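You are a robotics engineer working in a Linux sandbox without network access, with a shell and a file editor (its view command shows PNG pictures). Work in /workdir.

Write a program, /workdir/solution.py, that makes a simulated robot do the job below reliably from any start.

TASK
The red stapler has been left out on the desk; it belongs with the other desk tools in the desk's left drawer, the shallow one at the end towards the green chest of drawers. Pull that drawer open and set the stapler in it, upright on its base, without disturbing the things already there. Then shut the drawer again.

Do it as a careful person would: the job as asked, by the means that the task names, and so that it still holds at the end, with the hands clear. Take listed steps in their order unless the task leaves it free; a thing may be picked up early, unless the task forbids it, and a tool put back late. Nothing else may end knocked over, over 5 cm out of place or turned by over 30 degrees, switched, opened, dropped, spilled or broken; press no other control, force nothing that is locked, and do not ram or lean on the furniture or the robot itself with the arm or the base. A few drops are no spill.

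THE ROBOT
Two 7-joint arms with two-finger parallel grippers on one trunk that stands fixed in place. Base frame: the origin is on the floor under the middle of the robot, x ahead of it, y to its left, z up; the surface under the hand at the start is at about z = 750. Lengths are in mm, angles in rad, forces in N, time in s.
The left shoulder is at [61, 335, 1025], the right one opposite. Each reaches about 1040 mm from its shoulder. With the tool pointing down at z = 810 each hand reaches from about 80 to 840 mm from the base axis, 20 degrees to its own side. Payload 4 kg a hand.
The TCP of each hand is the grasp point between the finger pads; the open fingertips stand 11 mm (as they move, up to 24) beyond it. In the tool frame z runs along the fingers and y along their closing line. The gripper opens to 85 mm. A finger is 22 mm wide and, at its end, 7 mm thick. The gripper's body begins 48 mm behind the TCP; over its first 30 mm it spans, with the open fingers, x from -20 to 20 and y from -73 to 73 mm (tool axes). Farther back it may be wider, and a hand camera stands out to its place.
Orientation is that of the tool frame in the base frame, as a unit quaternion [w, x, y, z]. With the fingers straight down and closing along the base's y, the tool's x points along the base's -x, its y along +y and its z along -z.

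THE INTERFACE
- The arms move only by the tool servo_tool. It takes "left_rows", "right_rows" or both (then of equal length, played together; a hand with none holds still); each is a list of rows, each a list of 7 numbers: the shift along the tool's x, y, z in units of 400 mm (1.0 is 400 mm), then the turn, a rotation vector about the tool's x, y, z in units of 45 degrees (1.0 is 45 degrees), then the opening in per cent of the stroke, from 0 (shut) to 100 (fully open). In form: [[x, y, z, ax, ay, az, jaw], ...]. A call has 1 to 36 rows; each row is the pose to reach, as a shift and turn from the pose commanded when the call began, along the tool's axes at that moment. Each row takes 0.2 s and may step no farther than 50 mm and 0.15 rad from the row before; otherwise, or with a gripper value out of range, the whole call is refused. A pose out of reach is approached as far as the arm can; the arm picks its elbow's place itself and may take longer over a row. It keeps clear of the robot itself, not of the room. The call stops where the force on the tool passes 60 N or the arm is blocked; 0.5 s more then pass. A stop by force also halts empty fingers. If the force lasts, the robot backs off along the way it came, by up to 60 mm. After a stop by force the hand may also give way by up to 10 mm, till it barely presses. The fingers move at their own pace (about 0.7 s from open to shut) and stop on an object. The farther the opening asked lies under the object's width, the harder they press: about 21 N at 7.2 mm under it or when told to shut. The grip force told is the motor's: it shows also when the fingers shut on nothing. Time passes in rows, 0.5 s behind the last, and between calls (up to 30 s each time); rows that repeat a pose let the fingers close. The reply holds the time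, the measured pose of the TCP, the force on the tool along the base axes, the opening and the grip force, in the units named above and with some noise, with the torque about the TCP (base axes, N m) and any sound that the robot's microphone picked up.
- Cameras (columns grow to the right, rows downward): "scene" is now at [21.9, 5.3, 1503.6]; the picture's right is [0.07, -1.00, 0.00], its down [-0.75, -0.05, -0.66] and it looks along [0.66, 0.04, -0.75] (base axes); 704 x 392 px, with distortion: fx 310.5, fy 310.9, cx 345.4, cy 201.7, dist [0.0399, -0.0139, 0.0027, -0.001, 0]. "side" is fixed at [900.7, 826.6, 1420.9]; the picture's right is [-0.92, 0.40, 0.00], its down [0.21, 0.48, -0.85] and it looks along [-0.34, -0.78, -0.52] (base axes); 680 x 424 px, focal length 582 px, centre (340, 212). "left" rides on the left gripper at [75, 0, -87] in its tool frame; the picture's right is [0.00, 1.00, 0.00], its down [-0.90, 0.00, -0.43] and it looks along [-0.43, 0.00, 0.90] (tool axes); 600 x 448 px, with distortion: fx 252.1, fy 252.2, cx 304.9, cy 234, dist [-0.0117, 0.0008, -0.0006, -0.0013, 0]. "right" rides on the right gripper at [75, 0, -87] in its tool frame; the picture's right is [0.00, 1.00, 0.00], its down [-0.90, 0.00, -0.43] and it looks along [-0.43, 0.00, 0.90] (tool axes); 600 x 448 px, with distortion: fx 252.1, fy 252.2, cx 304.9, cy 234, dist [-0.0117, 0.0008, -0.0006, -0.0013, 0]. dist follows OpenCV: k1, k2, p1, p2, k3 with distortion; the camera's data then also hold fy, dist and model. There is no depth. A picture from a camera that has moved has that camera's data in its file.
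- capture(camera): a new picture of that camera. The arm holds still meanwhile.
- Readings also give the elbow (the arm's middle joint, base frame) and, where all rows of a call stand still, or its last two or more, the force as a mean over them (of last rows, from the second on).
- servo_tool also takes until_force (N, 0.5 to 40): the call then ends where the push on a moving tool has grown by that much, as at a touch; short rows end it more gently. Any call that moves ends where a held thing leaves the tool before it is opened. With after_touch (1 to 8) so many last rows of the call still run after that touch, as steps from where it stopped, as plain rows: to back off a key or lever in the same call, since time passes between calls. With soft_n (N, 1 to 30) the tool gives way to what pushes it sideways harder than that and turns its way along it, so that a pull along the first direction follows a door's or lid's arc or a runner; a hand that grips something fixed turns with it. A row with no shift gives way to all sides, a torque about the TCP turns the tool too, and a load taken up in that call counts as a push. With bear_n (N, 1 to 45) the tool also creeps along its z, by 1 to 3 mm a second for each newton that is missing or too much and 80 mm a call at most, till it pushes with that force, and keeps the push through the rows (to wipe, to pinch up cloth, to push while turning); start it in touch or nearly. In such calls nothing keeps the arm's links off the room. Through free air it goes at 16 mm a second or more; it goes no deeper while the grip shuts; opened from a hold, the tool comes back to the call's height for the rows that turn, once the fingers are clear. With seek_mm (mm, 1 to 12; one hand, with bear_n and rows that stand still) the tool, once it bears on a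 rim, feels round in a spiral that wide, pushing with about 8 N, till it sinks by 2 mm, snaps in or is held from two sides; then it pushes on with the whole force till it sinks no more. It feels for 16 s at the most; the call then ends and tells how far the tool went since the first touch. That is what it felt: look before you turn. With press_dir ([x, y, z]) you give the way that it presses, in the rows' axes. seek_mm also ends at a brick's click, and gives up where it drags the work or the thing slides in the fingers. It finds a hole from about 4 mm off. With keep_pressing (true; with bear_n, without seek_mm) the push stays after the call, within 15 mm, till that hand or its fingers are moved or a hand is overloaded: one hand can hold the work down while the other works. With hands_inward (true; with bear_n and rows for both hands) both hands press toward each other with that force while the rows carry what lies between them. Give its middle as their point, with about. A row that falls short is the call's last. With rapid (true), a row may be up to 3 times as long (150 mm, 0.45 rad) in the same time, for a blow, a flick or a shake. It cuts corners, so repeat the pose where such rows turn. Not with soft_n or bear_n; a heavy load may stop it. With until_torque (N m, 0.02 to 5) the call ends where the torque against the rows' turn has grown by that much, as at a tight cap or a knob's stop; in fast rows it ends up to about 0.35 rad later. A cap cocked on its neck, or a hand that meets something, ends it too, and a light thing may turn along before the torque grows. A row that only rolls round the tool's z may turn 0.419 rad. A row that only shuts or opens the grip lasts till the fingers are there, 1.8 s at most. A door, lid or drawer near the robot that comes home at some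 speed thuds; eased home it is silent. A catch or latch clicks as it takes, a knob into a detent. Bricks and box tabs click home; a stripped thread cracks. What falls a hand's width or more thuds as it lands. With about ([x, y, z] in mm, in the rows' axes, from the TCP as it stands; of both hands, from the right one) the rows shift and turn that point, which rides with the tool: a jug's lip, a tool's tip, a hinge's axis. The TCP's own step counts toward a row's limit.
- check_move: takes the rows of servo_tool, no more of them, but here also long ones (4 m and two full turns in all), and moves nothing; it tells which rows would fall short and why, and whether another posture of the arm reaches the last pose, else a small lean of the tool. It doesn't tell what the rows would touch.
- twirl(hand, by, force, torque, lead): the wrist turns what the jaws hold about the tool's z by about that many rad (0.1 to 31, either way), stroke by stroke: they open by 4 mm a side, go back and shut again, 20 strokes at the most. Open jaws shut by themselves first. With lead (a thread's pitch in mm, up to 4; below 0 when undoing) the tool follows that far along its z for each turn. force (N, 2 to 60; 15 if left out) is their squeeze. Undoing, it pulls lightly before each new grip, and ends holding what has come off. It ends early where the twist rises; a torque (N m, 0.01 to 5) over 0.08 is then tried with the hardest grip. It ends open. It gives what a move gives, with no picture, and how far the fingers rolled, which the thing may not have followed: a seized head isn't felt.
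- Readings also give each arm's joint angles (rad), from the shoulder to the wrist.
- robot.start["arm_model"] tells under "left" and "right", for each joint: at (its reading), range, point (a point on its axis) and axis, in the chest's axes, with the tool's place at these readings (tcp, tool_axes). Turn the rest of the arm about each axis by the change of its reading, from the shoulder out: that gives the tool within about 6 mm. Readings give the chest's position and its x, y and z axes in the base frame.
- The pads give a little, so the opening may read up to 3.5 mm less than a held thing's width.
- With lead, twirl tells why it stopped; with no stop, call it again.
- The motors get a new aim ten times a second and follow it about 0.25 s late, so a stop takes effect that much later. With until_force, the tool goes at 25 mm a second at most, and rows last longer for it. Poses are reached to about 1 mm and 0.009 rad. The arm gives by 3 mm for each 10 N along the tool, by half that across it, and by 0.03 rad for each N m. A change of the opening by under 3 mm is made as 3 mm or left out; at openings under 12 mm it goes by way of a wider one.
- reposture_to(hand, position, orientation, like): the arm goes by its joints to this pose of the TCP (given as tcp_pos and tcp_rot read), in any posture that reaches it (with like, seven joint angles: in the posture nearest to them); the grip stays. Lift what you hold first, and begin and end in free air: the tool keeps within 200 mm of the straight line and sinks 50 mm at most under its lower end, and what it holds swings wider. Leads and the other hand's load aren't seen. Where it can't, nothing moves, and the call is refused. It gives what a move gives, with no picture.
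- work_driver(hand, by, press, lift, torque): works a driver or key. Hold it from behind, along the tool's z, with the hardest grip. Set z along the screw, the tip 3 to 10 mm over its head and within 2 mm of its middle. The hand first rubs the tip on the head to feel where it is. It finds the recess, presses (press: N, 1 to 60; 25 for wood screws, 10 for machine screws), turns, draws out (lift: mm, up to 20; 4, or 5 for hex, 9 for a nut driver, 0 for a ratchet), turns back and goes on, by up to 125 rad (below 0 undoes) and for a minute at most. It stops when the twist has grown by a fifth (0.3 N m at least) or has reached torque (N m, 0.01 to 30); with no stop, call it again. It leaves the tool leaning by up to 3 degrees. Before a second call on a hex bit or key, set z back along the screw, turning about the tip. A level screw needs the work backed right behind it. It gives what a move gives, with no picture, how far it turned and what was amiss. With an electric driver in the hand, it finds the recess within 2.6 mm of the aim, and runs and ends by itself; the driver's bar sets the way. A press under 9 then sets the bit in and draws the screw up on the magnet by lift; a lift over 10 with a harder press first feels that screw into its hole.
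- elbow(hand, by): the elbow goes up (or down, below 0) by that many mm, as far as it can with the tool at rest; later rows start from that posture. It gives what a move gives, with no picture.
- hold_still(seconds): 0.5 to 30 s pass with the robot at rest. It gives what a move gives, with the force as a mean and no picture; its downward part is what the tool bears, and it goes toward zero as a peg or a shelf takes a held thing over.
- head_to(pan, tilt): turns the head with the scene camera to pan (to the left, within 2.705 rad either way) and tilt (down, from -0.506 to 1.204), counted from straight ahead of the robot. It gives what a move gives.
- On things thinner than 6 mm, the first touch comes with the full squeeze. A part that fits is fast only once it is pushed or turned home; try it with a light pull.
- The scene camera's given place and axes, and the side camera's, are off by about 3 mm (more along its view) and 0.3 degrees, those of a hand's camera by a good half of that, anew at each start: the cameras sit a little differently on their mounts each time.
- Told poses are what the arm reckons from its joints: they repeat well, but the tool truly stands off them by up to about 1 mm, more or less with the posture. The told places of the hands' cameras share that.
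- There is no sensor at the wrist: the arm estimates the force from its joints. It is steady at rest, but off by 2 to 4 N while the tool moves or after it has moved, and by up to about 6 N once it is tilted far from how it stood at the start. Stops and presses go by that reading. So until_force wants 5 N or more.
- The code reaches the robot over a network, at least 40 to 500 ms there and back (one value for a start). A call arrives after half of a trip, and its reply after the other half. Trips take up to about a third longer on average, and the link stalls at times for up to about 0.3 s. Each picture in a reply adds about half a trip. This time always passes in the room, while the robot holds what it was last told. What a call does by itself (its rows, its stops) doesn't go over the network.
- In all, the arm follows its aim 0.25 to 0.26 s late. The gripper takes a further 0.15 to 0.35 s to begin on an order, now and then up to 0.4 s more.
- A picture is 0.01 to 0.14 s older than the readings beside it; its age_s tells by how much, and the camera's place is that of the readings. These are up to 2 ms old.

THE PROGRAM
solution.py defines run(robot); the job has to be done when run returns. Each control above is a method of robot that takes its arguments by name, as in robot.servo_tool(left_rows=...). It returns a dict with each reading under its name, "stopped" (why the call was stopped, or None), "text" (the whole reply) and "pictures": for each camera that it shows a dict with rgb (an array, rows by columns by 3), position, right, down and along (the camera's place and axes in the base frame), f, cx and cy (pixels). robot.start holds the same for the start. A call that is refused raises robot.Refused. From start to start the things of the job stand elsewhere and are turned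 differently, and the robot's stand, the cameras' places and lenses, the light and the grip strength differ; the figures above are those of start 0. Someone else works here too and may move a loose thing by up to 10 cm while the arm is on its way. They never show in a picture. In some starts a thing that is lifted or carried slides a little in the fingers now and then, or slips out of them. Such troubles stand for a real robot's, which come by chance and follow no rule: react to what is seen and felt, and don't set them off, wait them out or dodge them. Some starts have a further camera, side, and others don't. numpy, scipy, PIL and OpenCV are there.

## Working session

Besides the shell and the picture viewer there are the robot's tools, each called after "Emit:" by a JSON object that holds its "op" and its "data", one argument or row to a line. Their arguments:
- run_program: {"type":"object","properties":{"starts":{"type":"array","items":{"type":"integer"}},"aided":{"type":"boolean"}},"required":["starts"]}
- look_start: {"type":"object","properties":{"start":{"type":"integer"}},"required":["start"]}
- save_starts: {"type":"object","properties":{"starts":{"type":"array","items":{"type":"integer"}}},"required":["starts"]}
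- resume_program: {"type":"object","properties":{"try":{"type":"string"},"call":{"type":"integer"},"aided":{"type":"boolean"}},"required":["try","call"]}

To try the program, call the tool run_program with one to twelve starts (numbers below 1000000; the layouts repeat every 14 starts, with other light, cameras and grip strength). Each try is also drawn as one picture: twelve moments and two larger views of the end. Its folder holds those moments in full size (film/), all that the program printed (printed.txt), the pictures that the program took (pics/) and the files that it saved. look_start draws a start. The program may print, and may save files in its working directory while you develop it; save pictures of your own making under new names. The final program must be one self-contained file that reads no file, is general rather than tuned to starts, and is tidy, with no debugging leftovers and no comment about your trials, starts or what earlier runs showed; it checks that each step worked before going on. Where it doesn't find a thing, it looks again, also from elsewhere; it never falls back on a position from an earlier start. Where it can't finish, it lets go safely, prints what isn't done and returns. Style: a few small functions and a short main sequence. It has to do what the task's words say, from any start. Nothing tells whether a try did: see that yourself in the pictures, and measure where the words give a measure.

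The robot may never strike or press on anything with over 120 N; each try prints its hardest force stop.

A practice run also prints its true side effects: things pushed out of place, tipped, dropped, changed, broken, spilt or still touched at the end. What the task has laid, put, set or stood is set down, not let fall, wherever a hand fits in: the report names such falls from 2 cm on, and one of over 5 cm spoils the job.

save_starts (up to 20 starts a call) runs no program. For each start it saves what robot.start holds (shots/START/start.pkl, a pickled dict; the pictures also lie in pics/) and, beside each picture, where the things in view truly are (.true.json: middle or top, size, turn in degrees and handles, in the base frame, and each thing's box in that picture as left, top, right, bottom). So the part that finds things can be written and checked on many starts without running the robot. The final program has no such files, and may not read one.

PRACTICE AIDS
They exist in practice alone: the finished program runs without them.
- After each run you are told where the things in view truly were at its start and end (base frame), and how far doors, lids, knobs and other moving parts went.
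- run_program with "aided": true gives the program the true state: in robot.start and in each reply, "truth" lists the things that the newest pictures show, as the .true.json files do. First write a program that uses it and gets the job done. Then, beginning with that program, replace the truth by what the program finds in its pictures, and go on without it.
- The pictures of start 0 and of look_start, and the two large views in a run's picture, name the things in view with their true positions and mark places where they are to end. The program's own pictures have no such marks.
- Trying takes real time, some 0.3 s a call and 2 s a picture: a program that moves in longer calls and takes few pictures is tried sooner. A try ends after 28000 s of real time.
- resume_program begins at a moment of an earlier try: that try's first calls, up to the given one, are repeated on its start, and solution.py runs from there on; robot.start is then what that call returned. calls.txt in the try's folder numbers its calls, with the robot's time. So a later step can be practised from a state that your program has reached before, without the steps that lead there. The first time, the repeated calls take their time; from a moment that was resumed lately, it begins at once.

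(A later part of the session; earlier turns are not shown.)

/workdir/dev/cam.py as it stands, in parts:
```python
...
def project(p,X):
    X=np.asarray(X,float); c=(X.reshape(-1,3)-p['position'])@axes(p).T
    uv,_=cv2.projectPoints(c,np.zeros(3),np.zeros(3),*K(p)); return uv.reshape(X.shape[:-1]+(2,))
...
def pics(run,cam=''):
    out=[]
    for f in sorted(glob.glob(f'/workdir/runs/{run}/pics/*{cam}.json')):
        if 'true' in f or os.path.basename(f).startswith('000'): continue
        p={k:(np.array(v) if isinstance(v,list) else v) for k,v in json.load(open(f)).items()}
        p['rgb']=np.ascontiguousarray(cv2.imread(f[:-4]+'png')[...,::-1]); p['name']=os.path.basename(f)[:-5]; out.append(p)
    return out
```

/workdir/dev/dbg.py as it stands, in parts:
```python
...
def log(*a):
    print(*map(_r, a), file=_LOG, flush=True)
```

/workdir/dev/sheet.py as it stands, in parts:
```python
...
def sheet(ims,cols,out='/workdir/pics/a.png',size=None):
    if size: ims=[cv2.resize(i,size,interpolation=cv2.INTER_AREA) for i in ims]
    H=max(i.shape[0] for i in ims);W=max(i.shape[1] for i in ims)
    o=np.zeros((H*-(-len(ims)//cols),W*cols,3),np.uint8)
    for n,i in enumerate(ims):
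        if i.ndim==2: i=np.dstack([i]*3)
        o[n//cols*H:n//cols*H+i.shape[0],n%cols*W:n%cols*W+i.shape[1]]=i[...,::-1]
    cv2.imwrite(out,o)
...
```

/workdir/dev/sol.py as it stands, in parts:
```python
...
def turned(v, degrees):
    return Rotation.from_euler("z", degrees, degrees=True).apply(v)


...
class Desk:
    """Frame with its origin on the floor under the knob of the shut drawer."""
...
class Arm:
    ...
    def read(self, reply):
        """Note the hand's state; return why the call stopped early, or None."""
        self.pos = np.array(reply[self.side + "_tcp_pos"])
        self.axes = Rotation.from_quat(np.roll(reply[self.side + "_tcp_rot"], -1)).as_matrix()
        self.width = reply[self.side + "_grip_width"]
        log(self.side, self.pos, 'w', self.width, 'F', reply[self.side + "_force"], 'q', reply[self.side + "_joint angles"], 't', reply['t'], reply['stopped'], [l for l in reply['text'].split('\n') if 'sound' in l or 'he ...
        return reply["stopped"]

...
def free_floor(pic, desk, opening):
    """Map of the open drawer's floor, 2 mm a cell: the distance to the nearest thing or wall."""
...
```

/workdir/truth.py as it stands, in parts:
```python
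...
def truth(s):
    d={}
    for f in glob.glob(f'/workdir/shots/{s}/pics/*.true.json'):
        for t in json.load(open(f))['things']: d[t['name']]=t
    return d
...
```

```bash
cd /workdir && ls runs && cat dev/cam.py dev/sheet.py dev/show.py && cut -c1-230 runs/007_start10/log.txt | tail -n 45 && ls runs/007_start10/pics
```

```text
002_start0
003_start0
004_start1
004_start12
006_start3
007_start0
007_start1
007_start10
007_start11
007_start12
007_start2
007_start4
007_start5
007_start6
007_start7
007_start8
007_start9
import numpy as np, cv2, pickle, glob
UP=np.array([0,0,1.])
def K(p): return np.array([[p['f'],0,p['cx']],[0,p.get('fy',p['f']),p['cy']],[0,0,1.]]), np.array(p.get('dist',np.zeros(5)),float)
def axes(p): return np.array([p['right'],p['down'],p['along']],float)
def project(p,X):
    X=np.asarray(X,float); c=(X.reshape(-1,3)-p['position'])@axes(p).T
    uv,_=cv2.projectPoints(c,np.zeros(3),np.zeros(3),*K(p)); return uv.reshape(X.shape[:-1]+(2,))
def rays(p,uv):
    uv=np.asarray(uv,float); n=cv2.undistortPoints(uv.reshape(-1,1,2),*K(p)).reshape(-1,2)
    d=np.c_[n,np.ones(len(n))]@axes(p); return (d/np.linalg.norm(d,axis=1)[:,None]).reshape(uv.shape[:-1]+(3,))
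def onz(p,uv,z):
    d=rays(p,uv); return p['position']+d*((z-p['position'][2])/d[...,2])[...,None]
def load(run,i): return pickle.load(open(glob.glob(f'/workdir/runs/{run}/cap_{i:02d}_*.pkl')[0],'rb'))
import json,os
def pics(run,cam=''):
    out=[]
    for f in sorted(glob.glob(f'/workdir/runs/{run}/pics/*{cam}.json')):
        if 'true' in f or os.path.basename(f).startswith('000'): continue
        p={k:(np.array(v) if isinstance(v,list) else v) for k,v in json.load(open(f)).items()}
        p['rgb']=np.ascontiguousarray(cv2.imread(f[:-4]+'png')[...,::-1]); p['name']=os.path.basename(f)[:-5]; out.append(p)
    return out
import sys; from cam import *
def sheet(ims,cols,out='/workdir/pics/a.png',size=None):
    if size: ims=[cv2.resize(i,size,interpolation=cv2.INTER_AREA) for i in ims]
    H=max(i.shape[0] for i in ims);W=max(i.shape[1] for i in ims)
    o=np.zeros((H*-(-len(ims)//cols),W*cols,3),np.uint8)
    for n,i in enumerate(ims):
        if i.ndim==2: i=np.dstack([i]*3)
        o[n//cols*H:n//cols*H+i.shape[0],n%cols*W:n%cols*W+i.shape[1]]=i[...,::-1]
    cv2.imwrite(out,o)
if __name__=='__main__':
    sheet([load(sys.argv[1],int(i))['pic']['rgb'] for i in sys.argv[2:]],3)
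import sys; from cam import *; from sheet import sheet
ps=pics(sys.argv[1]); 
if len(sys.argv)>2: ps=eval('ps'+sys.argv[2]) if sys.argv[2][0]=='[' else [p for p in ps if p['name'][:3] in sys.argv[2:]]
for p in ps: cv2.putText(p['rgb'],p['name'],(5,25),0,.8,(0,255,0),2)
sheet([p['rgb'] for p in ps],4 if len(ps)>6 else 3,size=(450,336) if len(ps)>6 else (600,448))
left [551.9 236.6 660.6] w 35.1 F [6.6, -2.3, -1.6] q [0.375, 1.358, 0.74, 2.135, 0.88, -1.48, -0.377] t 49.9 None []
left [551.9 236.6 660.7] w 60.0 F [-0.7, -0.9, 1.4] q [0.374, 1.356, 0.74, 2.135, 0.881, -1.478, -0.377] t 52.1 None []
left [534.8 252.4 660.9] w 60.0 F [-0.9, -0.9, 0.2] q [0.332, 1.37, 0.747, 2.176, 0.902, -1.529, -0.314] t 52.8 None []
left [537.7 250.1 819.8] w 60.0 F [-0.1, -0.4, 0.0] q [0.815, 0.949, 1.229, 1.866, 1.941, -1.136, -1.475] t 54.7 None []
left [641.7 146.8 951.4] w 60.0 F [0.8, 0.4, 0.1] q [0.836, 0.883, 1.272, 1.4, 2.007, -1.349, -1.899] t 56.5 None []
spots [[48.0, [-131.385, -241.0]], [34.0, [-79.385, -215.0]]]
left [ 400.1  469.1 1050.3] w 60.0 F [0.1, 0.0, -0.5] q [-0.588, 0.161, -0.232, 1.674, 0.038, 1.309, 0.351] t 67.7 None []
right [ 728.3  -22.6 1006.4] w 85.1 F [1.3, 0.4, 1.1] q [0.318, 0.913, -0.387, 0.649, 0.34, 1.302, -0.117] t 73.7 None []
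right [ 760.1 -100.  1006.7] w 85.1 F [-0.4, 0.3, 0.1] q [0.211, 0.918, -0.367, 0.628, 0.318, 1.314, -0.098] t 74.9 None []
intersect [796.4 -40.7 791.7] [0.062, 0.062] [[141.071, 36.975], [141.757, 35.95]]
cover [array([796.4, -40.7, 791.7]), array([0.8, 0.6, 0. ]), 142.317, 36.092] 36.09
grasp right [array([0.8, 0.6, 0. ]), 18, 0]
right [779.4 -54.7 856.3] w 75.2 F [-0.6, -0.7, 2.4] q [0.202, 1.127, -0.452, 0.695, 0.374, 1.072, 0.147] t 76.9 None []
still [array([-0.5, -0.9,  0. ]), 1.0, 142.343, 36.728]
right [796.6 -40.1 790.3] w 75.2 F [-1.5, 0.3, -1.3] q [0.232, 1.262, -0.44, 0.595, 0.374, 1.026, 0.182] t 80.5 None []
still None
right [796.3 -39.4 790.5] w 34.8 F [-1.1, 0.7, -0.4] q [0.232, 1.262, -0.44, 0.599, 0.374, 1.023, 0.18] t 83.1 None []
right [796.7 -41.2 813.2] w 33.6 F [0.1, 0.7, -2.0] q [0.23, 1.234, -0.442, 0.586, 0.367, 1.061, 0.183] t 84.5 None []
still None
right [ 646.1 -197.9  816. ] w 33.2 F [-0.5, 0.5, 0.5] q [0.449, 0.833, 0.15, 1.421, 0.25, 0.778, -1.309] t 87.5 None []
right [511.1 -64.8 814.4] w 32.9 F [-0.2, -0.1, -3.2] q [0.845, 0.754, 0.213, 1.616, 0.246, 0.768, -1.651] t 90.1 None []
right [513.7 -65.5 673.6] w 32.9 F [2.7, -5.0, 3.3] q [0.845, 1.028, 0.227, 1.627, 0.244, 0.492, -1.728] t 92.3 None []
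right [511.6 -65.1 650.3] w 32.9 F [-0.4, -1.0, 5.6] q [0.86, 1.079, 0.241, 1.621, 0.239, 0.45, -1.742] t 95.2 stopped in row 11 (right hand): the force on the tool changed by as much as was asked; the commanded pose now lies on t
right [511.5 -65.  650.1] w 56.0 F [-0.5, -0.3, 1.6] q [0.86, 1.079, 0.241, 1.621, 0.237, 0.449, -1.74] t 97.3 None []
right [500.  -54.2 695.3] w 56.0 F [0.8, -0.9, 1.6] q [0.892, 0.981, 0.243, 1.649, 0.227, 0.525, -1.733] t 98.3 None []
right [500.4 -54.1 695. ] w 56.0 F [1.0, -0.4, 1.7] q [0.892, 0.983, 0.243, 1.646, 0.227, 0.527, -1.733] t 99.2 None []
right [499.9 -54.2 860.9] w 56.0 F [-0.9, 0.8, -0.2] q [0.89, 0.675, 0.239, 1.588, 0.213, 0.873, -1.62] t 100.8 None []
right [449.8 -52.4 864.1] w 56.0 F [0.2, 0.9, 1.1] q [0.372, 0.485, -0.333, 1.993, 0.426, 0.403, -0.384] t 103.8 None []
right [ 492.1 -123.4  862.8] w 56.0 F [-1.5, 1.2, 1.7] q [0.192, 0.487, -0.333, 1.995, 0.408, 0.393, -0.367] t 105.0 None []
intersect [459.4 -18.6 653.4] [0.389, 0.389] [[139.542, 34.58], [136.04, 35.166]]
cover [array([459.4, -18.6, 653.4]), array([-0.8,  0.7,  0. ]), 134.572, 34.787] 139.012
right [ 400.2 -470.8 1050.6] w 56.0 F [-0.6, -2.1, 0.4] q [-0.62, 0.164, -0.262, 1.672, 0.04, 1.307, 0.353] t 108.6 None []
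left [537.7 249.8 819.9] w 60.0 F [0.4, 1.3, 1.2] q [-0.164, 0.658, -0.384, 1.826, 0.241, 0.569, 0.456] t 111.1 None []
left [534.6 254.  661.8] w 60.0 F [0.1, -0.3, 0.6] q [-0.611, 1.267, -0.464, 2.143, 0.621, -0.559, 0.721] t 113.0 None []
left [548.6 238.3 660.2] w 60.4 F [-3.1, 3.1, 1.2] q [-0.557, 1.271, -0.471, 2.112, 0.576, -0.562, 0.71] t 114.5 None []
left [549.9 238.4 660.1] w 35.1 F [-2.3, 3.3, 2.1] q [-0.552, 1.267, -0.468, 2.112, 0.571, -0.564, 0.71] t 116.3 None []
left [726.4  62.  657.9] w 35.1 F [-3.6, 1.3, 1.8] q [-0.386, 1.808, -0.787, 1.445, 1.065, -0.733, 0.492] t 126.8 None []
left [764.2  24.3 657.7] w 35.1 F [-4.3, 1.7, 3.3] q [-0.276, 1.82, -0.829, 1.285, 1.065, -0.674, 0.41] t 129.4 None []
left [771.2  17.2 657.7] w 35.1 F [-1.5, -2.8, 2.2] q [-0.258, 1.829, -0.85, 1.257, 1.059, -0.654, 0.415] t 132.3 stopped in row 11 (left hand): the force on the tool changed by as much as was asked; the commanded pose now lies on
left [771.3  17.3 658.7] w 60.0 F [-1.5, -2.7, 1.8] q [-0.258, 1.827, -0.85, 1.258, 1.056, -0.653, 0.417] t 133.8 None []
left [756.9  31.6 659. ] w 60.0 F [-1.0, -2.4, 2.3] q [-0.3, 1.82, -0.833, 1.323, 1.049, -0.681, 0.45] t 134.6 None []
left [672.   39.3 635.3] w 60.0 F [-0.5, -1.6, 1.5] q [-0.368, 1.873, -0.756, 1.553, 0.97, -0.857, 0.656] t 135.8 None []
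left [749.  115.7 636.2] w 60.0 F [-0.1, -1.7, 0.6] q [-0.449, 1.826, -0.745, 1.319, 1.304, -0.703, 0.243] t 137.2 None []
intersect [775.   14.1 655.8] [0.03, 0.03] [[35.943, 29.928], [35.263, 31.221]]
opening -0.693
000_left.json
000_left.png
000_right.json
000_right.png
000_scene.json
000_scene.png
000_side.json
000_side.png
006_scene.json
006_scene.png
008_scene.json
008_scene.png
012_left.json
012_left.png
014_left.json
014_left.png
016_left.json
016_left.png
030_left.json
030_left.png
034_scene.json
034_scene.png
036_right.json
036_right.png
039_right.json
039_right.png
041_right.json
041_right.png
044_right.json
044_right.png
047_right.json
047_right.png
054_right.json
054_right.png
061_right.json
061_right.png
063_right.json
063_right.png
079_left.json
079_left.png
081_left.json
081_left.png
```

```bash
cd /workdir/dev && python show.py 007_start10 039 041 044 047 054 061
```

```text
(no output)
```

View /workdir/pics/a.png

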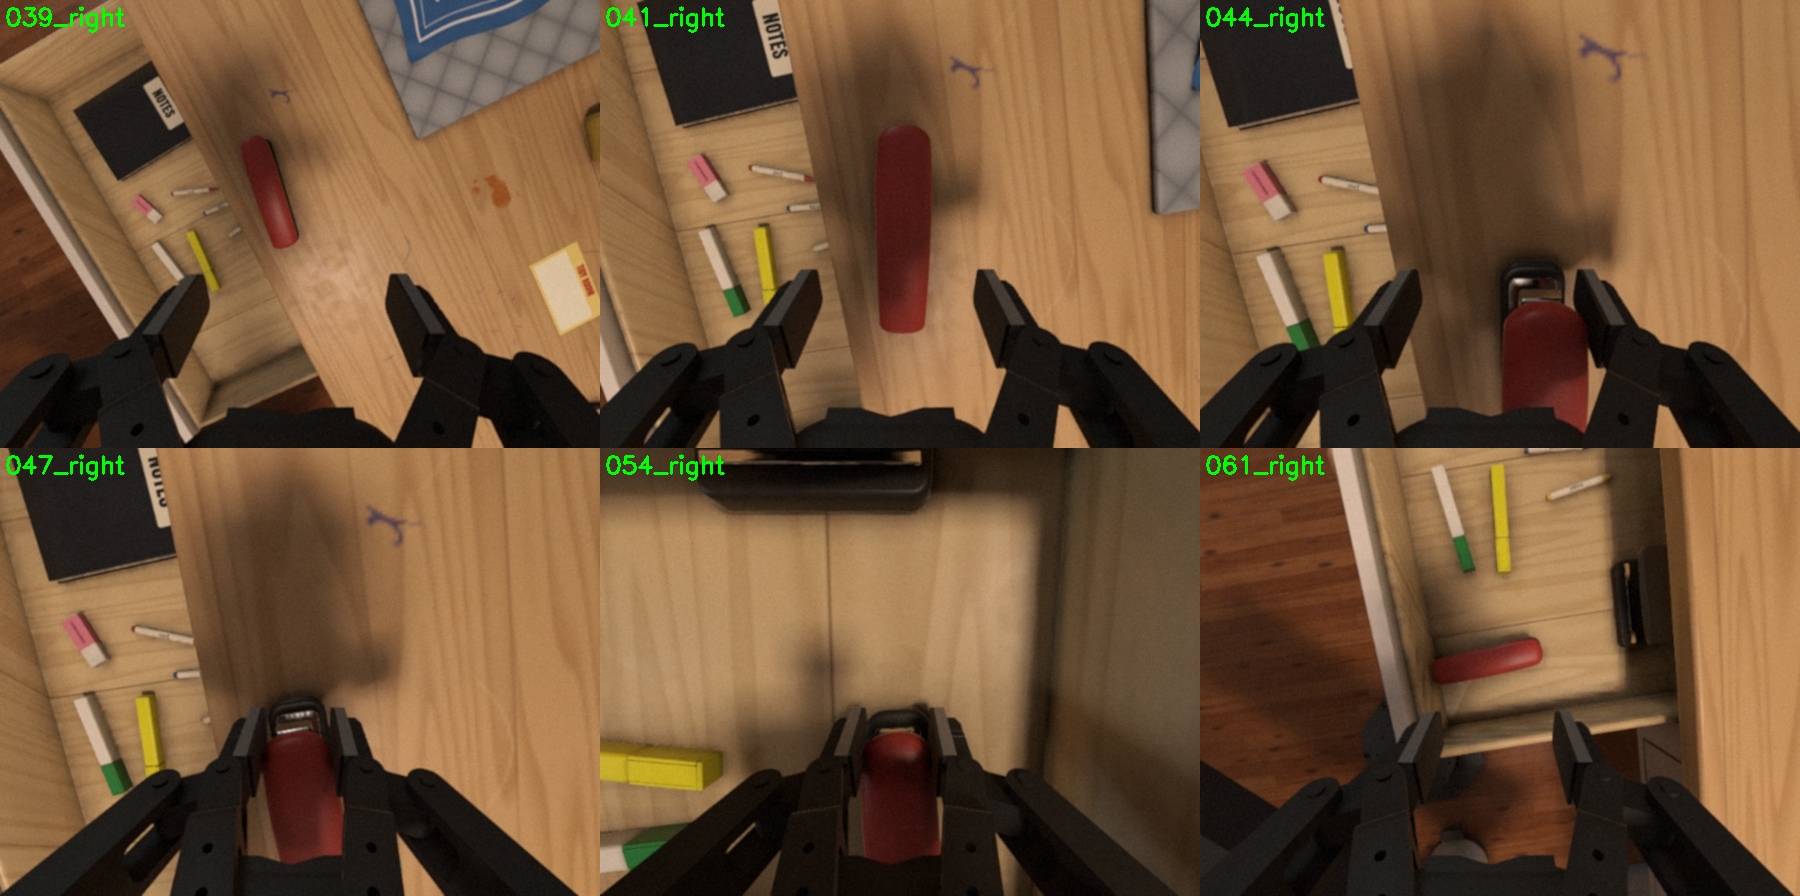

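```bash
cd /workdir && for s in 4 8 2; do echo == $s; sed -n '/^spots/,$p' runs/007_start$s/log.txt | sed -E 's/ q \[[^]]*\]//' | cut -c1-150 | head -n 62 | grep -v ' w 85\| w 56\| w 60' ; done
```

```text
== 4
spots [[10.0, [-152.233, -265.0]], [24.0, [-74.233, -149.0]]]
intersect [924.5  -7.  791.2] [0.15, 0.15] [[146.729, 35.952], [144.679, 37.059]]
cover [array([924.5,  -7. , 791.2]), array([1. , 0.1, 0. ]), 145.493, 37.267] 5.214
grasp right [array([1. , 0.1, 0. ]), 48, 0]
right [871.1 -10.3 836.9] w 75.2 F [-0.9, -1.2, 0.6] t 85.9 None []
still [array([42.3, 46.3,  0. ]), -0.989, 158.668, 37.939]
intersect [962.1  38.1 793.1] [0.174, 0.174] [[150.81, 37.549], [148.987, 39.0]]
cover [array([962.1,  38.1, 793.1]), array([-1. ,  0.1,  0. ]), 148.075, 38.762] 176.157
grasp left [array([ 1. , -0.1, -0. ]), 51, -6]
left [907.9  46.5 832. ] w 75.6 F [0.2, -0.7, -1.5] t 101.7 None []
still [array([ 3.2, -0.2,  0. ]), 0.999, 153.738, 36.59]
left [961.9  37.7 790.8] w 75.6 F [-1.3, -2.7, -1.9] t 106.3 None []
still [array([19.5, -2.9,  0. ]), 1.0, 118.302, 38.712]
left [961.6  36.8 790.4] w 36.4 F [-2.4, -1.3, -2.1] t 109.1 None []
left [963.3  37.7 819.7] w 36.4 F [0.2, -3.0, -3.7] t 110.7 None []
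still [array([19.7, -0.4,  0. ]), 1.0, 117.352, 39.64]
left [ 665.7 -275.   810.6] w 35.6 F [0.2, -2.0, -3.6] t 116.2 None []
left [ 666.4 -276.   790.8] w 35.6 F [-0.9, -1.8, -0.8] t 118.8 stopped in row 9 (left hand): the force on the tool changed by as much as was asked; t
left [ 666.3 -276.2  791. ] w 55.5 F [-0.7, -0.6, -0.3] t 120.9 None []
left [ 627.4 -271.   821.8] w 55.5 F [1.4, -1.6, -1.2] t 122.0 None []
left [ 627.6 -271.6  822.2] w 55.5 F [1.0, -1.7, -1.2] t 123.2 None []
left [ 627.1 -271.1  859.4] w 55.5 F [-0.2, -1.1, -1.8] t 124.3 None []
left [ 641.6 -193.6  998.1] w 55.5 F [0.1, 0.2, -0.2] t 126.7 None []
left [ 584.1 -250.4 1000. ] w 55.5 F [-0.3, -1.8, -1.8] t 128.4 None []
intersect [ 669.  -275.6  795.4] [0.143, 0.143] [[140.607, 35.957], [144.252, 34.888]]
cover [array([ 669. , -275.6,  795.4]), array([-1. ,  0.1,  0. ]), 143.158, 34.623] 176.927
grasp right [array([ 1. , -0.1, -0. ]), 0, 0]
left [ 399.6  470.2 1050.5] w 55.5 F [1.7, -1.6, -1.5] t 133.4 None []
right [ 669.6 -275.2  859.3] w 75.2 F [-1.3, -1.7, 0.2] t 136.3 None []
still [array([-0.8, -0.8,  0. ]), 0.999, 133.367, 35.647]
right [ 668.9 -275.7  790. ] w 75.2 F [-1.7, -2.0, 0.1] t 140.3 None []
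still [array([ 1., -1.,  0.]), 0.999, 128.776, 37.141]
right [ 668.9 -275.9  790.6] w 35.2 F [-1.0, -2.1, -0.9] t 142.6 None []
right [ 669.2 -275.2  814.8] w 35.2 F [-0.4, -0.6, -2.6] t 144.2 None []
still [array([ 2.2, -0.1,  0. ]), 1.0, 126.994, 37.441]
right [ 748.1 -168.7  815.9] w 35.2 F [-1.0, -1.8, -2.5] t 147.4 None []
right [653.3 -70.6 813.3] w 35.2 F [-1.4, -2.0, -2.3] t 150.3 None []
right [653.1 -72.2 671.9] w 35.2 F [-0.7, -1.3, -2.8] t 152.7 None []
right [653.5 -72.2 658.1] w 35.6 F [-0.9, -2.1, 0.3] t 154.9 stopped in row 7 (right hand): the force on the tool changed by as much as was asked; the
intersect [652.7 -73.  649.1] [0.139, 0.139] [[138.83, 35.959], [139.331, 35.496]]
cover [array([652.7, -73. , 649.1]), array([0.7, 0.7, 0. ]), 139.735, 35.6] 44.513
left [574.4 217.3 819.5] w 55.5 F [1.1, -1.3, -1.6] t 170.8 None []
left [587.  202.  661.9] w 35.2 F [-3.3, -3.0, -1.3] t 176.7 None []
left [761.4  27.2 659.3] w 35.2 F [-10.6, -1.2, 1.9] t 187.5 None []
left [800.4 -11.4 658.8] w 35.2 F [-13.8, -3.7, 3.9] t 190.6 None []
== 8
spots [[44.0, [-129.257, -247.0]], [36.0, [-81.257, -217.0]]]
intersect [ 835.8 -358.4  799.1] [0.203, 0.203] [[140.909, 36.615], [143.743, 36.291]]
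cover [array([ 835.8, -358.4,  799.1]), array([0.4, 0.9, 0. ]), 140.989, 35.596] 68.561
grasp right [array([0.4, 0.9, 0. ]), 0, -15]
right [ 818.5 -352.6  857.2] w 75.2 F [1.8, 1.9, -0.5] t 78.4 None []
still [array([1.5, 2.3, 0. ]), 1.0, 131.818, 37.761]
right [ 836.  -358.5  789.8] w 75.2 F [-0.1, -0.8, 0.6] t 82.0 None []
still [array([3.6, 4.6, 0. ]), 1.0, 126.887, 37.881]
right [ 835.8 -358.3  790.2] w 36.5 F [0.9, -1.1, 1.7] t 84.3 None []
right [ 835.8 -358.6  813.7] w 36.5 F [-1.7, -1.7, -2.8] t 85.7 None []
still [array([0.5, 6.6, 0. ]), 0.999, 126.998, 38.448]
right [ 714.1 -317.7  823.3] w 0.0 F [-1.8, -1.2, 3.0] t 89.6 stopped in row 14 (right hand): the held thing left the tool; the commanded pose is now 
right [ 714.1 -318.6  821.9] w 55.7 F [-1.1, -0.8, 2.7] t 91.5 None []
right [ 714.5 -318.5  860.7] w 55.7 F [-1.8, 0.3, -1.1] t 92.5 None []
right [ 790.1 -313.9 1012.8] w 55.7 F [0.6, -1.6, 0.3] t 94.0 None []
right [ 787.7 -399.6 1012.7] w 55.7 F [-0.8, -1.4, 1.2] t 95.5 None []
intersect [ 755.7 -333.1  800. ] [0.012, 0.012] [[136.74, 35.599], [137.633, 36.315]]
cover [array([ 755.7, -333.1,  800. ]), array([1. , 0.2, 0. ]), 137.25, 36.214] 9.122
grasp right [array([1. , 0.2, 0. ]), 0, 0]
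right [ 755.9 -331.6  860.3] w 75.5 F [0.4, 0.1, -1.3] t 97.5 None []
still [array([2.6, 0.2, 0. ]), 1.0, 130.482, 35.571]
right [ 755.4 -334.2  789.6] w 75.5 F [-1.6, -1.2, 2.4] t 101.0 None []
still [array([5.2, 0.7, 0. ]), 1.0, 125.486, 36.781]
right [ 755.7 -333.7  790.2] w 35.2 F [0.5, -1.0, 2.6] t 103.0 None []
right [ 755.8 -333.8  814.9] w 35.2 F [0.4, -0.9, -0.7] t 104.5 None []
still [array([5.5, 0.2, 0. ]), 1.0, 124.43, 37.641]
right [ 679.6 -310.1  815.2] w 0.0 F [-1.0, -1.9, 1.4] t 106.9 stopped in row 8 (right hand): the held thing left the tool; the commanded pose is now 
intersect [ 750.2 -342.2  797.3] [0.346, 0.346] [[140.273, 36.968], [137.193, 36.39]]
cover [array([ 750.2, -342.2,  797.3]), array([-0.8,  0.5,  0. ]), 138.346, 36.696] 148.038
grasp right [array([ 0.8, -0.5, -0. ]), 0, 0]
right [ 749.6 -343.2  860. ] w 75.5 F [0.4, -2.3, -0.5] t 115.2 None []
still [array([ 1.5, -0.9,  0. ]), 1.0, 133.37, 36.672]
right [ 750.3 -341.6  789.6] w 75.5 F [0.6, 0.1, 1.3] t 118.9 None []
still [array([ 2.4, -2.2,  0. ]), 1.0, 129.846, 38.741]
right [ 750.3 -341.8  790.2] w 35.2 F [0.7, -0.5, 1.5] t 121.1 None []
right [ 750.3 -342.8  814.3] w 35.2 F [0.9, 1.1, -1.9] t 122.5 None []
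still [array([ 2.9, -3.3,  0. ]), 1.0, 129.214, 38.728]
right [ 680.4 -309.2  816.8] w 35.5 F [2.4, -1.4, 2.3] t 124.1 None []
right [ 546.1 -175.5  815.5] w 35.5 F [-0.4, 0.4, -1.0] t 127.5 None []
right [ 546.3 -175.1  673.4] w 35.5 F [-0.1, -1.6, 4.1] t 129.7 None []
right [ 546.4 -175.3  673. ] w 35.5 F [0.3, -0.5, 2.4] t 130.8 stopped in row 3 (right hand): the force on the tool changed by as much as was asked; t
intersect [ 558.3 -188.3  653.9] [0.443, 0.443] [[145.105, 36.518], [140.533, 36.707]]
cover [array([ 558.3, -188.3,  653.9]), array([-0.7,  0.7,  0. ]), 138.803, 36.255] 135.825
left [587.4 128.6 658.7] w 35.2 F [-0.9, -1.4, 1.2] t 154.4 None []
left [761.9 -45.8 655.4] w 35.2 F [-7.3, 0.2, 6.2] t 165.0 None []
== 2
spots [[12.0, [-151.449, -263.0]], [24.0, [-73.449, -147.0]]]
left [ 399.6  470.2 1050.3] w 59.7 F [0.0, -1.4, -1.2] t 70.2 None []
intersect [ 807.8 -145.8  793. ] [0.154, 0.154] [[138.674, 35.607], [141.66, 34.411]]
cover [array([ 807.8, -145.8,  793. ]), array([-0.7,  0.7,  0. ]), 141.665, 34.412] 132.391
grasp right [array([ 0.7, -0.7, -0. ]), 0, 15]
right [ 793.9 -159.1  856.3] w 75.3 F [-0.9, 1.0, 0.1] t 82.4 None []
still [array([-1.8,  0.2,  0. ]), 0.999, 150.361, 35.72]
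right [ 807.5 -145.5  790.2] w 75.3 F [0.1, 0.8, -0.6] t 86.1 None []
still [array([ 3.6, -1.9,  0. ]), 0.999, 139.364, 40.343]
right [ 807.5 -145.6  790.6] w 36.7 F [-0.1, 0.6, -0.2] t 88.8 None []
right [ 807.9 -145.9  814.4] w 36.3 F [-0.9, 1.3, -1.9] t 90.3 None []
still [array([ 3.3, -3.2,  0. ]), 0.999, 138.423, 39.487]
right [ 718.1 -207.7  816.9] w 36.7 F [-0.2, -0.8, -1.3] t 94.3 None []
right [ 622.1 -112.7  812.9] w 36.7 F [-0.3, 0.1, -1.7] t 96.4 None []
right [ 620.5 -105.2  700.3] w 36.7 F [-2.7, 1.4, -2.6] t 98.7 stopped in row 8 (right hand): the force on the tool passed its limit at 60 N (the read
right [ 619.4 -102.2  700.9] w 55.8 F [-3.4, 4.1, -1.6] t 100.2 None []
intersect [ 620.6 -101.4  649.3] [0.218, 0.218] [[141.386, 35.583], [138.443, 35.46]]
cover [array([ 620.6, -101.4,  649.3]), array([0.7, 0.7, 0. ]), 138.765, 35.543] 45.997
left [540.2 174.5 819.5] w 59.7 F [-0.3, -1.3, 0.1] t 123.7 None []
left [536.8 178.7 659.1] w 59.7 F [-1.4, -1.1, -0.2] t 125.8 None []
left [554.5 161.1 658. ] w 59.7 F [-0.9, -0.6, 2.2] t 127.5 None []
left [554.3 162.  657.3] w 35.1 F [2.6, 1.6, 1.1] t 129.3 None []
left [727.8 -11.3 654.4] w 35.1 F [-4.3, 4.9, 3.5] t 140.0 None []
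left [767.4 -50.8 654.3] w 35.1 F [-2.8, 3.5, 3.4] t 142.9 None []
left [770.7 -54.2 654.3] w 35.1 F [0.3, 0.8, 2.8] t 145.2 stopped in row 8 (left hand): the force on the tool changed by as much as was asked; the com
left [770.7 -54.2 654.3] w 59.7 F [-0.9, 1.0, 2.3] t 146.7 None []
left [756.5 -39.8 654.4] w 59.7 F [-1.2, 0.5, 3.8] t 147.7 None []
left [673.1 -35.1 632.9] w 59.7 F [-1.0, -1.2, 1.8] t 149.2 None []
left [751.4  45.3 633.4] w 59.7 F [0.5, 1.3, 2.8] t 151.0 None []
intersect [777.7 -60.  654.9] [0.324, 0.324] [[35.454, 29.593], [34.752, 29.937]]
opening 0.12
```

```bash
cd /workdir && for d in runs/007_*; do echo == $d; grep -h '^still\|^grasp' $d/log.txt | cut -c1-120; done
```

```text
== runs/007_start0
grasp right [array([0.8, 0.6, 0. ]), 6, 0]
still [array([-1.3, -1.5,  0. ]), 1.0, 139.871, 37.109]
still [array([-0.8, -1. ,  0. ]), 1.0, 138.538, 39.885]
still [array([-2.8,  2.2,  0. ]), 0.999, 137.756, 40.964]
== runs/007_start1
grasp right [array([0.8, 0.5, 0. ]), 9, 0]
still [array([-0.9, -1.4,  0. ]), 1.0, 140.571, 36.764]
still [array([3.3, 0.3, 0. ]), 1.0, 129.371, 39.265]
still [array([1. , 3.1, 0. ]), 0.999, 129.104, 40.813]
== runs/007_start10
grasp right [array([0.8, 0.6, 0. ]), 18, 0]
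still [array([-0.5, -0.9,  0. ]), 1.0, 142.343, 36.728]
still None
still None
== runs/007_start11
grasp right [array([ 0.3, -0.9, -0. ]), 0, 3]
still [array([-1.3, -0.3,  0. ]), 1.0, 134.641, 37.575]
still [array([-1.6,  0.4,  0. ]), 1.0, 135.478, 40.478]
still [array([0.7, 1.4, 0. ]), 0.996, 135.751, 43.093]
== runs/007_start12
grasp right [array([ 1. , -0.2, -0. ]), 15, 0]
still [array([-2.9, -0.8,  0. ]), 1.0, 146.522, 36.692]
still [array([ 8.4, -2.9,  0. ]), 1.0, 124.158, 37.506]
still [array([ 8.4, -2.4,  0. ]), 1.0, 124.657, 38.769]
== runs/007_start2
grasp right [array([ 0.7, -0.7, -0. ]), 0, 15]
still [array([-1.8,  0.2,  0. ]), 0.999, 150.361, 35.72]
still [array([ 3.6, -1.9,  0. ]), 0.999, 139.364, 40.343]
still [array([ 3.3, -3.2,  0. ]), 0.999, 138.423, 39.487]
== runs/007_start4
grasp right [array([1. , 0.1, 0. ]), 48, 0]
still [array([42.3, 46.3,  0. ]), -0.989, 158.668, 37.939]
grasp left [array([ 1. , -0.1, -0. ]), 51, -6]
still [array([ 3.2, -0.2,  0. ]), 0.999, 153.738, 36.59]
still [array([19.5, -2.9,  0. ]), 1.0, 118.302, 38.712]
still [array([19.7, -0.4,  0. ]), 1.0, 117.352, 39.64]
grasp right [array([ 1. , -0.1, -0. ]), 0, 0]
still [array([-0.8, -0.8,  0. ]), 0.999, 133.367, 35.647]
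still [array([ 1., -1.,  0.]), 0.999, 128.776, 37.141]
still [array([ 2.2, -0.1,  0. ]), 1.0, 126.994, 37.441]
== runs/007_start5
grasp right [array([1. , 0.3, 0. ]), 0, 0]
still [array([ 3.1, -0.5,  0. ]), 1.0, 132.477, 35.545]
still [array([ 5.1, -0.2,  0. ]), 1.0, 128.594, 37.759]
still [array([5.7, 1. , 0. ]), 1.0, 128.762, 37.978]
== runs/007_start6
grasp right [array([0.8, 0.6, 0. ]), 0, 0]
still [array([-4.6, -4.8,  0. ]), 1.0, 155.168, 36.671]
still [array([-68.6,  -4.5,   0. ]), 0.999, 89.615, 36.203]
grasp right [array([0.7, 0.7, 0. ]), 0, 0]
still [array([-2.4, -3.4,  0. ]), 1.0, 151.672, 35.706]
still [array([-1. , -2.5,  0. ]), 1.0, 149.018, 37.71]
still [array([-2.6, -0.6,  0. ]), 1.0, 149.308, 39.565]
== runs/007_start7
grasp right [array([0.7, 0.7, 0. ]), 3, 0]
still [array([-4.5, -1.6,  0. ]), 1.0, 151.551, 36.384]
still [array([-0.6,  1.4,  0. ]), 1.0, 141.327, 38.844]
still [array([0.2, 0.1, 0. ]), 1.0, 140.555, 39.856]
== runs/007_start8
grasp right [array([0.4, 0.9, 0. ]), 0, -15]
still [array([1.5, 2.3, 0. ]), 1.0, 131.818, 37.761]
still [array([3.6, 4.6, 0. ]), 1.0, 126.887, 37.881]
still [array([0.5, 6.6, 0. ]), 0.999, 126.998, 38.448]
grasp right [array([1. , 0.2, 0. ]), 0, 0]
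still [array([2.6, 0.2, 0. ]), 1.0, 130.482, 35.571]
still [array([5.2, 0.7, 0. ]), 1.0, 125.486, 36.781]
still [array([5.5, 0.2, 0. ]), 1.0, 124.43, 37.641]
grasp right [array([ 0.8, -0.5, -0. ]), 0, 0]
still [array([ 1.5, -0.9,  0. ]), 1.0, 133.37, 36.672]
still [array([ 2.4, -2.2,  0. ]), 1.0, 129.846, 38.741]
still [array([ 2.9, -3.3,  0. ]), 1.0, 129.214, 38.728]
== runs/007_start9
grasp right [array([0.7, 0.7, 0. ]), 0, 0]
still [array([0.2, 0. , 0. ]), 1.0, 135.279, 36.263]
still [array([1.1, 0.1, 0. ]), 1.0, 133.31, 38.7]
still [array([0. , 0.1, 0. ]), 1.0, 134.038, 40.226]
```

```bash
cd /workdir && ls runs/007_start8 && cat runs/007_start8/printed.txt; cat > dev/t5.py <<'EOF'
import sys,re,glob,os; from cam import *; from sheet import sheet
import sol
sol.log=lambda *a: None
def nums(s): return np.array([float(x) for x in re.findall(r'-?\d+\.?\d*',s)])
def case(run):
    L=open(f'/workdir/runs/{run}/log.txt').read().split('\n')
    ang=nums([l for l in L if l.startswith('desk')][0])[3]
    knob=nums([l for l in L if l.startswith('intersect')][0])[:3]
    desk=sol.Desk(knob,sol.turned([1,0,0],ang))
    ps=[p for p in pics(run) if 'scene' not in p['name']]
    p=[p for p in ps if p['along'][2]<-0.7][0]
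    return p,desk
if __name__=='__main__':
  ims=[]
  for run in sys.argv[1:]:
    p,desk=case(run)
    grid,room=sol.free_floor(p,desk,310)
    uv=project(p,grid).astype(np.float32)
    im=cv2.remap(p['rgb'],uv,None,cv2.INTER_LINEAR)[::-1,::-1]
    m=im.copy(); m[room[::-1,::-1]==0]=(255,0,255)
    ims+=[cv2.resize(np.vstack([im,m]),None,fx=1.8,fy=1.8)]
  sheet(ims,3)
EOF
cd dev && python t5.py 007_start0 007_start1 007_start2 007_start4 007_start7 007_start12
```

```text
calls.txt
film
film.png
log.txt
pics
printed.txt
solution.py
The stapler stands in the drawer, and the drawer is shut.
```

View /workdir/pics/a.png

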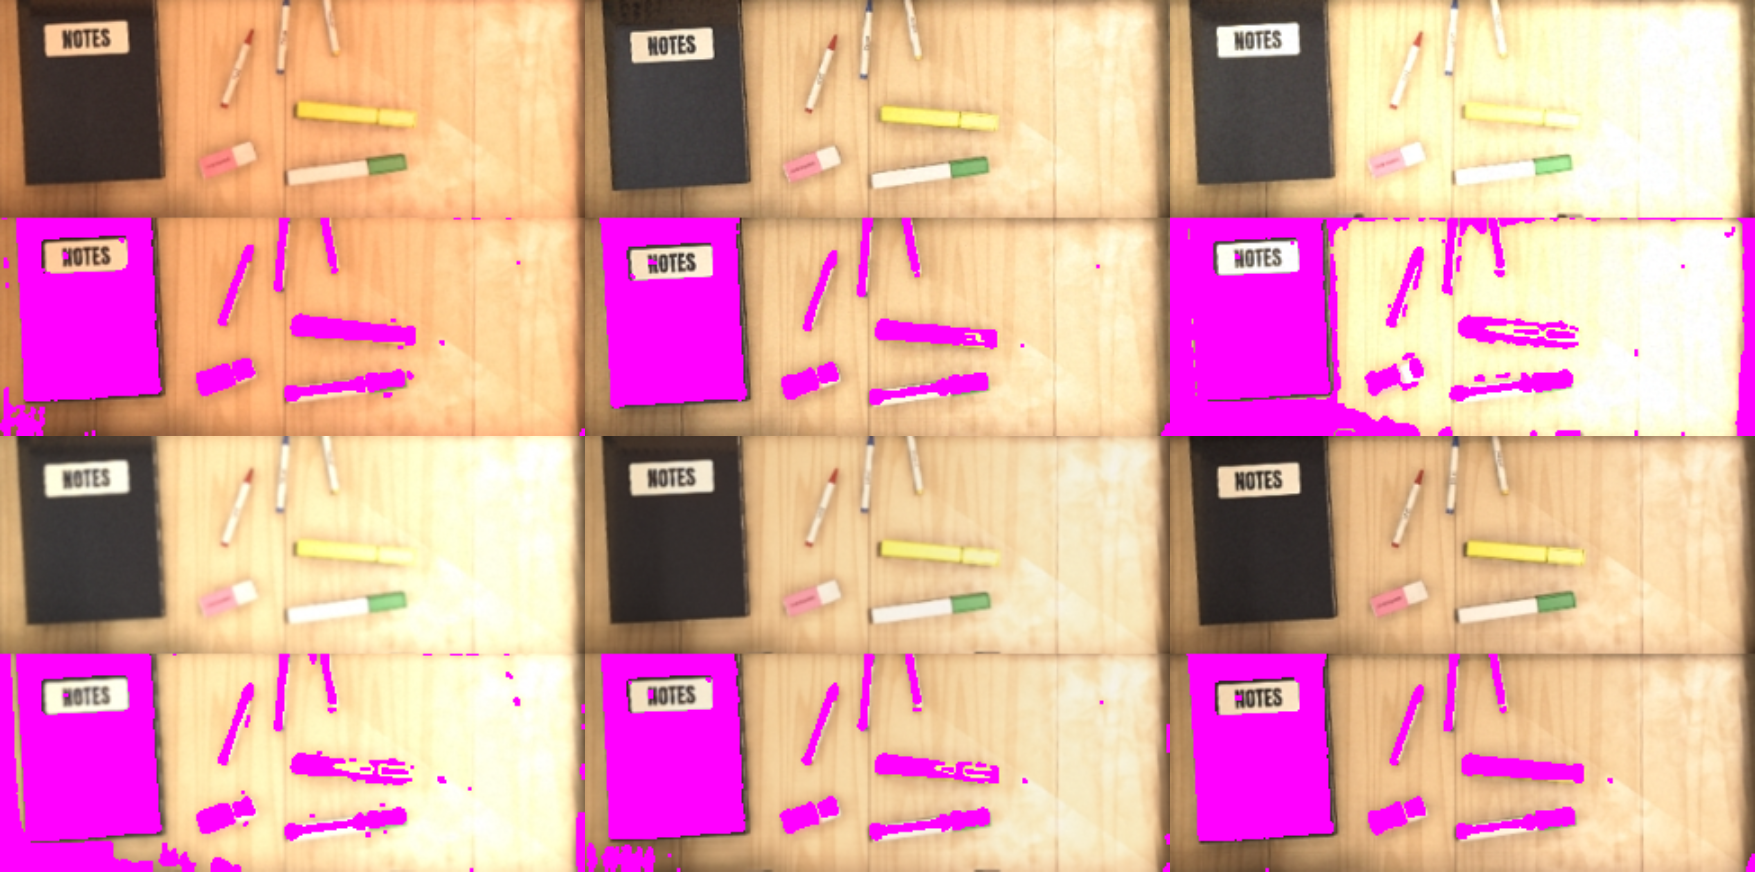

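```bash
cd /workdir && for d in runs/007_* runs/006*; do echo $d $(grep -h '^spots' $d/log.txt | cut -c1-60) $(grep -h '^grasp' $d/log.txt | tail -n1| sed 's/.*),//') $(sed -n '/^spots/,$p' $d/log.txt | grep 'w 3.*stopped' | grep -v ' 65[0-9]\.[0-9]\] w 35.1' | sed -E 's/ q \[.*//' | head -n 3 | tr '\n' '|'); done; cat truth.py; python - <<'EOF'
import sys; sys.path.insert(0,'/workdir')
from truth import *
t=truth(0)
print(type(t)); 
for k in (t.items() if isinstance(t,dict) else t): print(str(k)[:260])
EOF
```

```text
runs/007_start0 spots [[22.0, [-115.086, -211.0]], [25.575, [-71.086, -151.0 6, 0] right [580.2 -77.2 665.4] w 35.3 F [-3.2, 2.4, -1.9]|
runs/007_start1 spots [[22.0, [-119.813, -205.0]], [24.0, [-75.813, -147.0]] 9, 0] right [ 652.8 -144.9 669.5] w 35.2 F [-4.3, 2.7, -3.3]|left [807.3 -88.7 655. ] w 35.2 F [0.6, 1.3, 3.6]|
runs/007_start10 spots [[48.0, [-131.385, -241.0]], [34.0, [-79.385, -215.0]] 18, 0] right [511.6 -65.1 650.3] w 32.9 F [-0.4, -1.0, 5.6]|
runs/007_start11 spots [[44.363, [-129.693, -245.0]], [36.0, [-81.693, -213.0 0, 3] right [ 546.9 -177.8 647.3] w 35.6 F [-0.3, -1.2, -0.5]|left [807. -89.4 656.5] w 35.2 F [-0.7, 3.7, 0.5]|
runs/007_start12 spots [[44.363, [-128.735, -245.0]], [36.0, [-80.735, -217.0 15, 0] right [613.5 -88.2 651.9] w 35.2 F [-1.3, 0.0, -2.1]|left [734.8 157. 654.7] w 35.2 F [-2.5, 4.0, -0.1]|
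runs/007_start2 spots [[12.0, [-151.449, -263.0]], [24.0, [-73.449, -147.0]] 0, 15] right [ 620.5 -105.2 700.3] w 36.7 F [-2.7, 1.4, -2.6]|
runs/007_start4 spots [[10.0, [-152.233, -265.0]], [24.0, [-74.233, -149.0]] 0, 0] left [ 666.4 -276. 790.8] w 35.6 F [-0.9, -1.8, -0.8]|right [653.5 -72.2 658.1] w 35.6 F [-0.9, -2.1, 0.3]|left [806.5 -17.6 658.7] w 35.2 F [-2.3, -2.2, -1.6]|
runs/007_start5 spots [[46.0, [-128.507, -245.0]], [36.0, [-80.507, -217.0]] 0, 0] right [ 548.2 -178.8 646.8] w 35.2 F [0.9, 1.1, -0.5]|left [806.7 -89.4 654.3] w 35.2 F [0.9, 1.2, 2.0]|
runs/007_start6 spots [[48.0, [-131.987, -243.0]], [35.575, [-81.987, -217.0 0, 0] right [ 511.7 -134.7 647.8] w 35.2 F [0.0, 0.6, -1.4]|left [770.7 -53.5 653.7] w 35.2 F [0.2, 0.8, 0.1]|
runs/007_start7 spots [[22.0, [-117.968, -209.0]], [26.0, [-73.968, -149.0]] 3, 0] right [ 653.9 -143.9 671.1] w 35.3 F [-2.6, 0.1, -1.7]|left [805.9 -87.4 659.5] w 35.3 F [1.2, 2.2, -2.5]|
runs/007_start8 spots [[44.0, [-129.257, -247.0]], [36.0, [-81.257, -217.0]] 0, 0] right [ 546.4 -175.3 673. ] w 35.5 F [0.3, -0.5, 2.4]|left [805.1 -88.9 654.6] w 35.2 F [0.2, 0.6, 2.2]|
runs/007_start9 spots [[48.0, [-131.438, -243.0]], [33.575, [-81.438, -215.0 0, 0] right [ 547.9 -174. 648.7] w 35.1 F [-0.3, 0.1, -0.4]|
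runs/006_start3 spots [[36.0, [-142.098, -203.0]], [26.0, [-70.098, -151.0]] 0, 0] right [ 561.4 -136.5 646.8] w 35.3 F [0.2, -0.1, -0.3]|left [803.4 -88.3 649. ] w 35.3 F [-1.8, -1.7, 0.5]|
import json,glob,pickle
def truth(s):
    d={}
    for f in glob.glob(f'/workdir/shots/{s}/pics/*.true.json'):
        for t in json.load(open(f))['things']: d[t['name']]=t
    return d
def start(s): return pickle.load(open(f'/workdir/shots/{s}/start.pkl','rb'))
<class 'dict'>
('desk left drawer', {'name': 'desk left drawer', 'centre': [893.0, -175.0, 633.0], 'handles': [[738.0, -20.0, 655.0]], 'moves': 'slides', 'axis': [-0.71, 0.71, 0.0], 'now': 0.0, 'shut_open': [0.0, 380.0], 'box': [99, 181, 341, 367]})
('stapler', {'name': 'stapler', 'centre': [788.0, -326.0, 766.0], 'size': [150.0, 38.0, 32.0], 'yaw': -144.0, 'tilt': 0, 'foot_top_z': [750.0, 782.0], 'box': [66, 303, 128, 346]})
('stapler arm', {'name': 'stapler arm', 'centre': [787.0, -327.0, 791.0], 'handles': [[821.0, -302.0, 806.0]], 'moves': 'turns', 'axis': [-0.59, 0.8, 0.0], 'pivot': [741.0, -361.0, 774.0], 'now': -0.0, 'shut_open': [0.0, 9.0], 'box': [53, 314, 112, 359]})
('pen', {'name': 'pen', 'centre': [598.0, -633.0, 755.0], 'size': [142.0, 12.0, 10.0], 'yaw': -65.0, 'tilt': 0, 'foot_top_z': [750.0, 760.0]})
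('index card', {'name': 'index card', 'centre': [771.0, -544.0, 750.0], 'corners': [[756.0, -617.0, 750.0], [841.0, -523.0, 750.0], [785.0, -472.0, 750.0], [700.0, -566.0, 750.0]], 'top_z': 750.0, 'own_corners': [[785.0, -472.0, 750.0], [700.0, -566.0, 750.0],
('pencil', {'name': 'pencil', 'centre': [569.0, -689.0, 754.0], 'size': [172.0, 8.0, 8.0], 'yaw': -53.0, 'tilt': 0, 'foot_top_z': [750.0, 758.0]})
```

```bash
cd /workdir && python - <<'EOF'
import sys; sys.path.insert(0,'/workdir')
from truth import *
import numpy as np
for s in range(14):
    t={}
    for k in (s,s+14,s+28):
        if k<40: t.update(truth(k))
    d=t['desk left drawer']; knob=np.array(d['handles'][0]); inw=-np.array(d['axis']); inw/=np.linalg.norm(inw); left=np.cross([0,0,1],inw)
    dl=lambda p:(int((np.array(p)-knob)@inw),int((np.array(p)-knob)@left))
    st=t['stapler']
    print(s,'knob',knob[:2],'st',st['centre'][:2],dl(st['centre']),st['yaw'],'|',[(k,dl(v['centre']),v.get('foot_top_z',[0,v.get('top_z')])[1]) for k,v in t.items() if 'centre' in v and 'stapler' not in k and 'drawer' not in k and v['centre'][2]>740 and dl(v['centre'])[0]<330])
EOF
```

```text
0 knob [738. -20.] st [788.0, -326.0] (251, -181) -144.0 | []
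1 knob [809. -91.] st [784.0, -199.0] (58, -94) -148.0 | []
2 knob [773. -55.] st [806.0, -147.0] (88, -41) -48.0 | [('pen', (309, -497), 760.0), ('pencil', (329, -557), 758.0)]
3 knob [809. -91.] st [693.0, -416.0] (147, -311) 128.0 | []
4 knob [809. -20.] st [922.0, -8.0] (71, 88) -176.0 | []
5 knob [809. -91.] st [693.0, -328.0] (85, -249) -165.0 | []
6 knob [773. -55.] st [724.0, -423.0] (225, -294) 38.0 | []
7 knob [809. -91.] st [748.0, -175.0] (16, -102) 45.0 | []
8 knob [809. -91.] st [837.0, -358.0] (208, -168) -112.0 | [('pen', (306, -497), 760.0), ('pencil', (326, -557), 758.0)]
9 knob [809. -91.] st [638.0, -423.0] (113, -355) -138.0 | []
10 knob [773.  15.] st [798.0, -44.0] (59, -24) -145.0 | []
11 knob [809. -91.] st [767.0, -240.0] (75, -135) 109.0 | []
12 knob [736. 157.] st [830.0, -215.0] (94, -372) -11.0 | []
13 knob [809. -20.] st [723.0, -260.0] (108, -230) -64.0 | []
```

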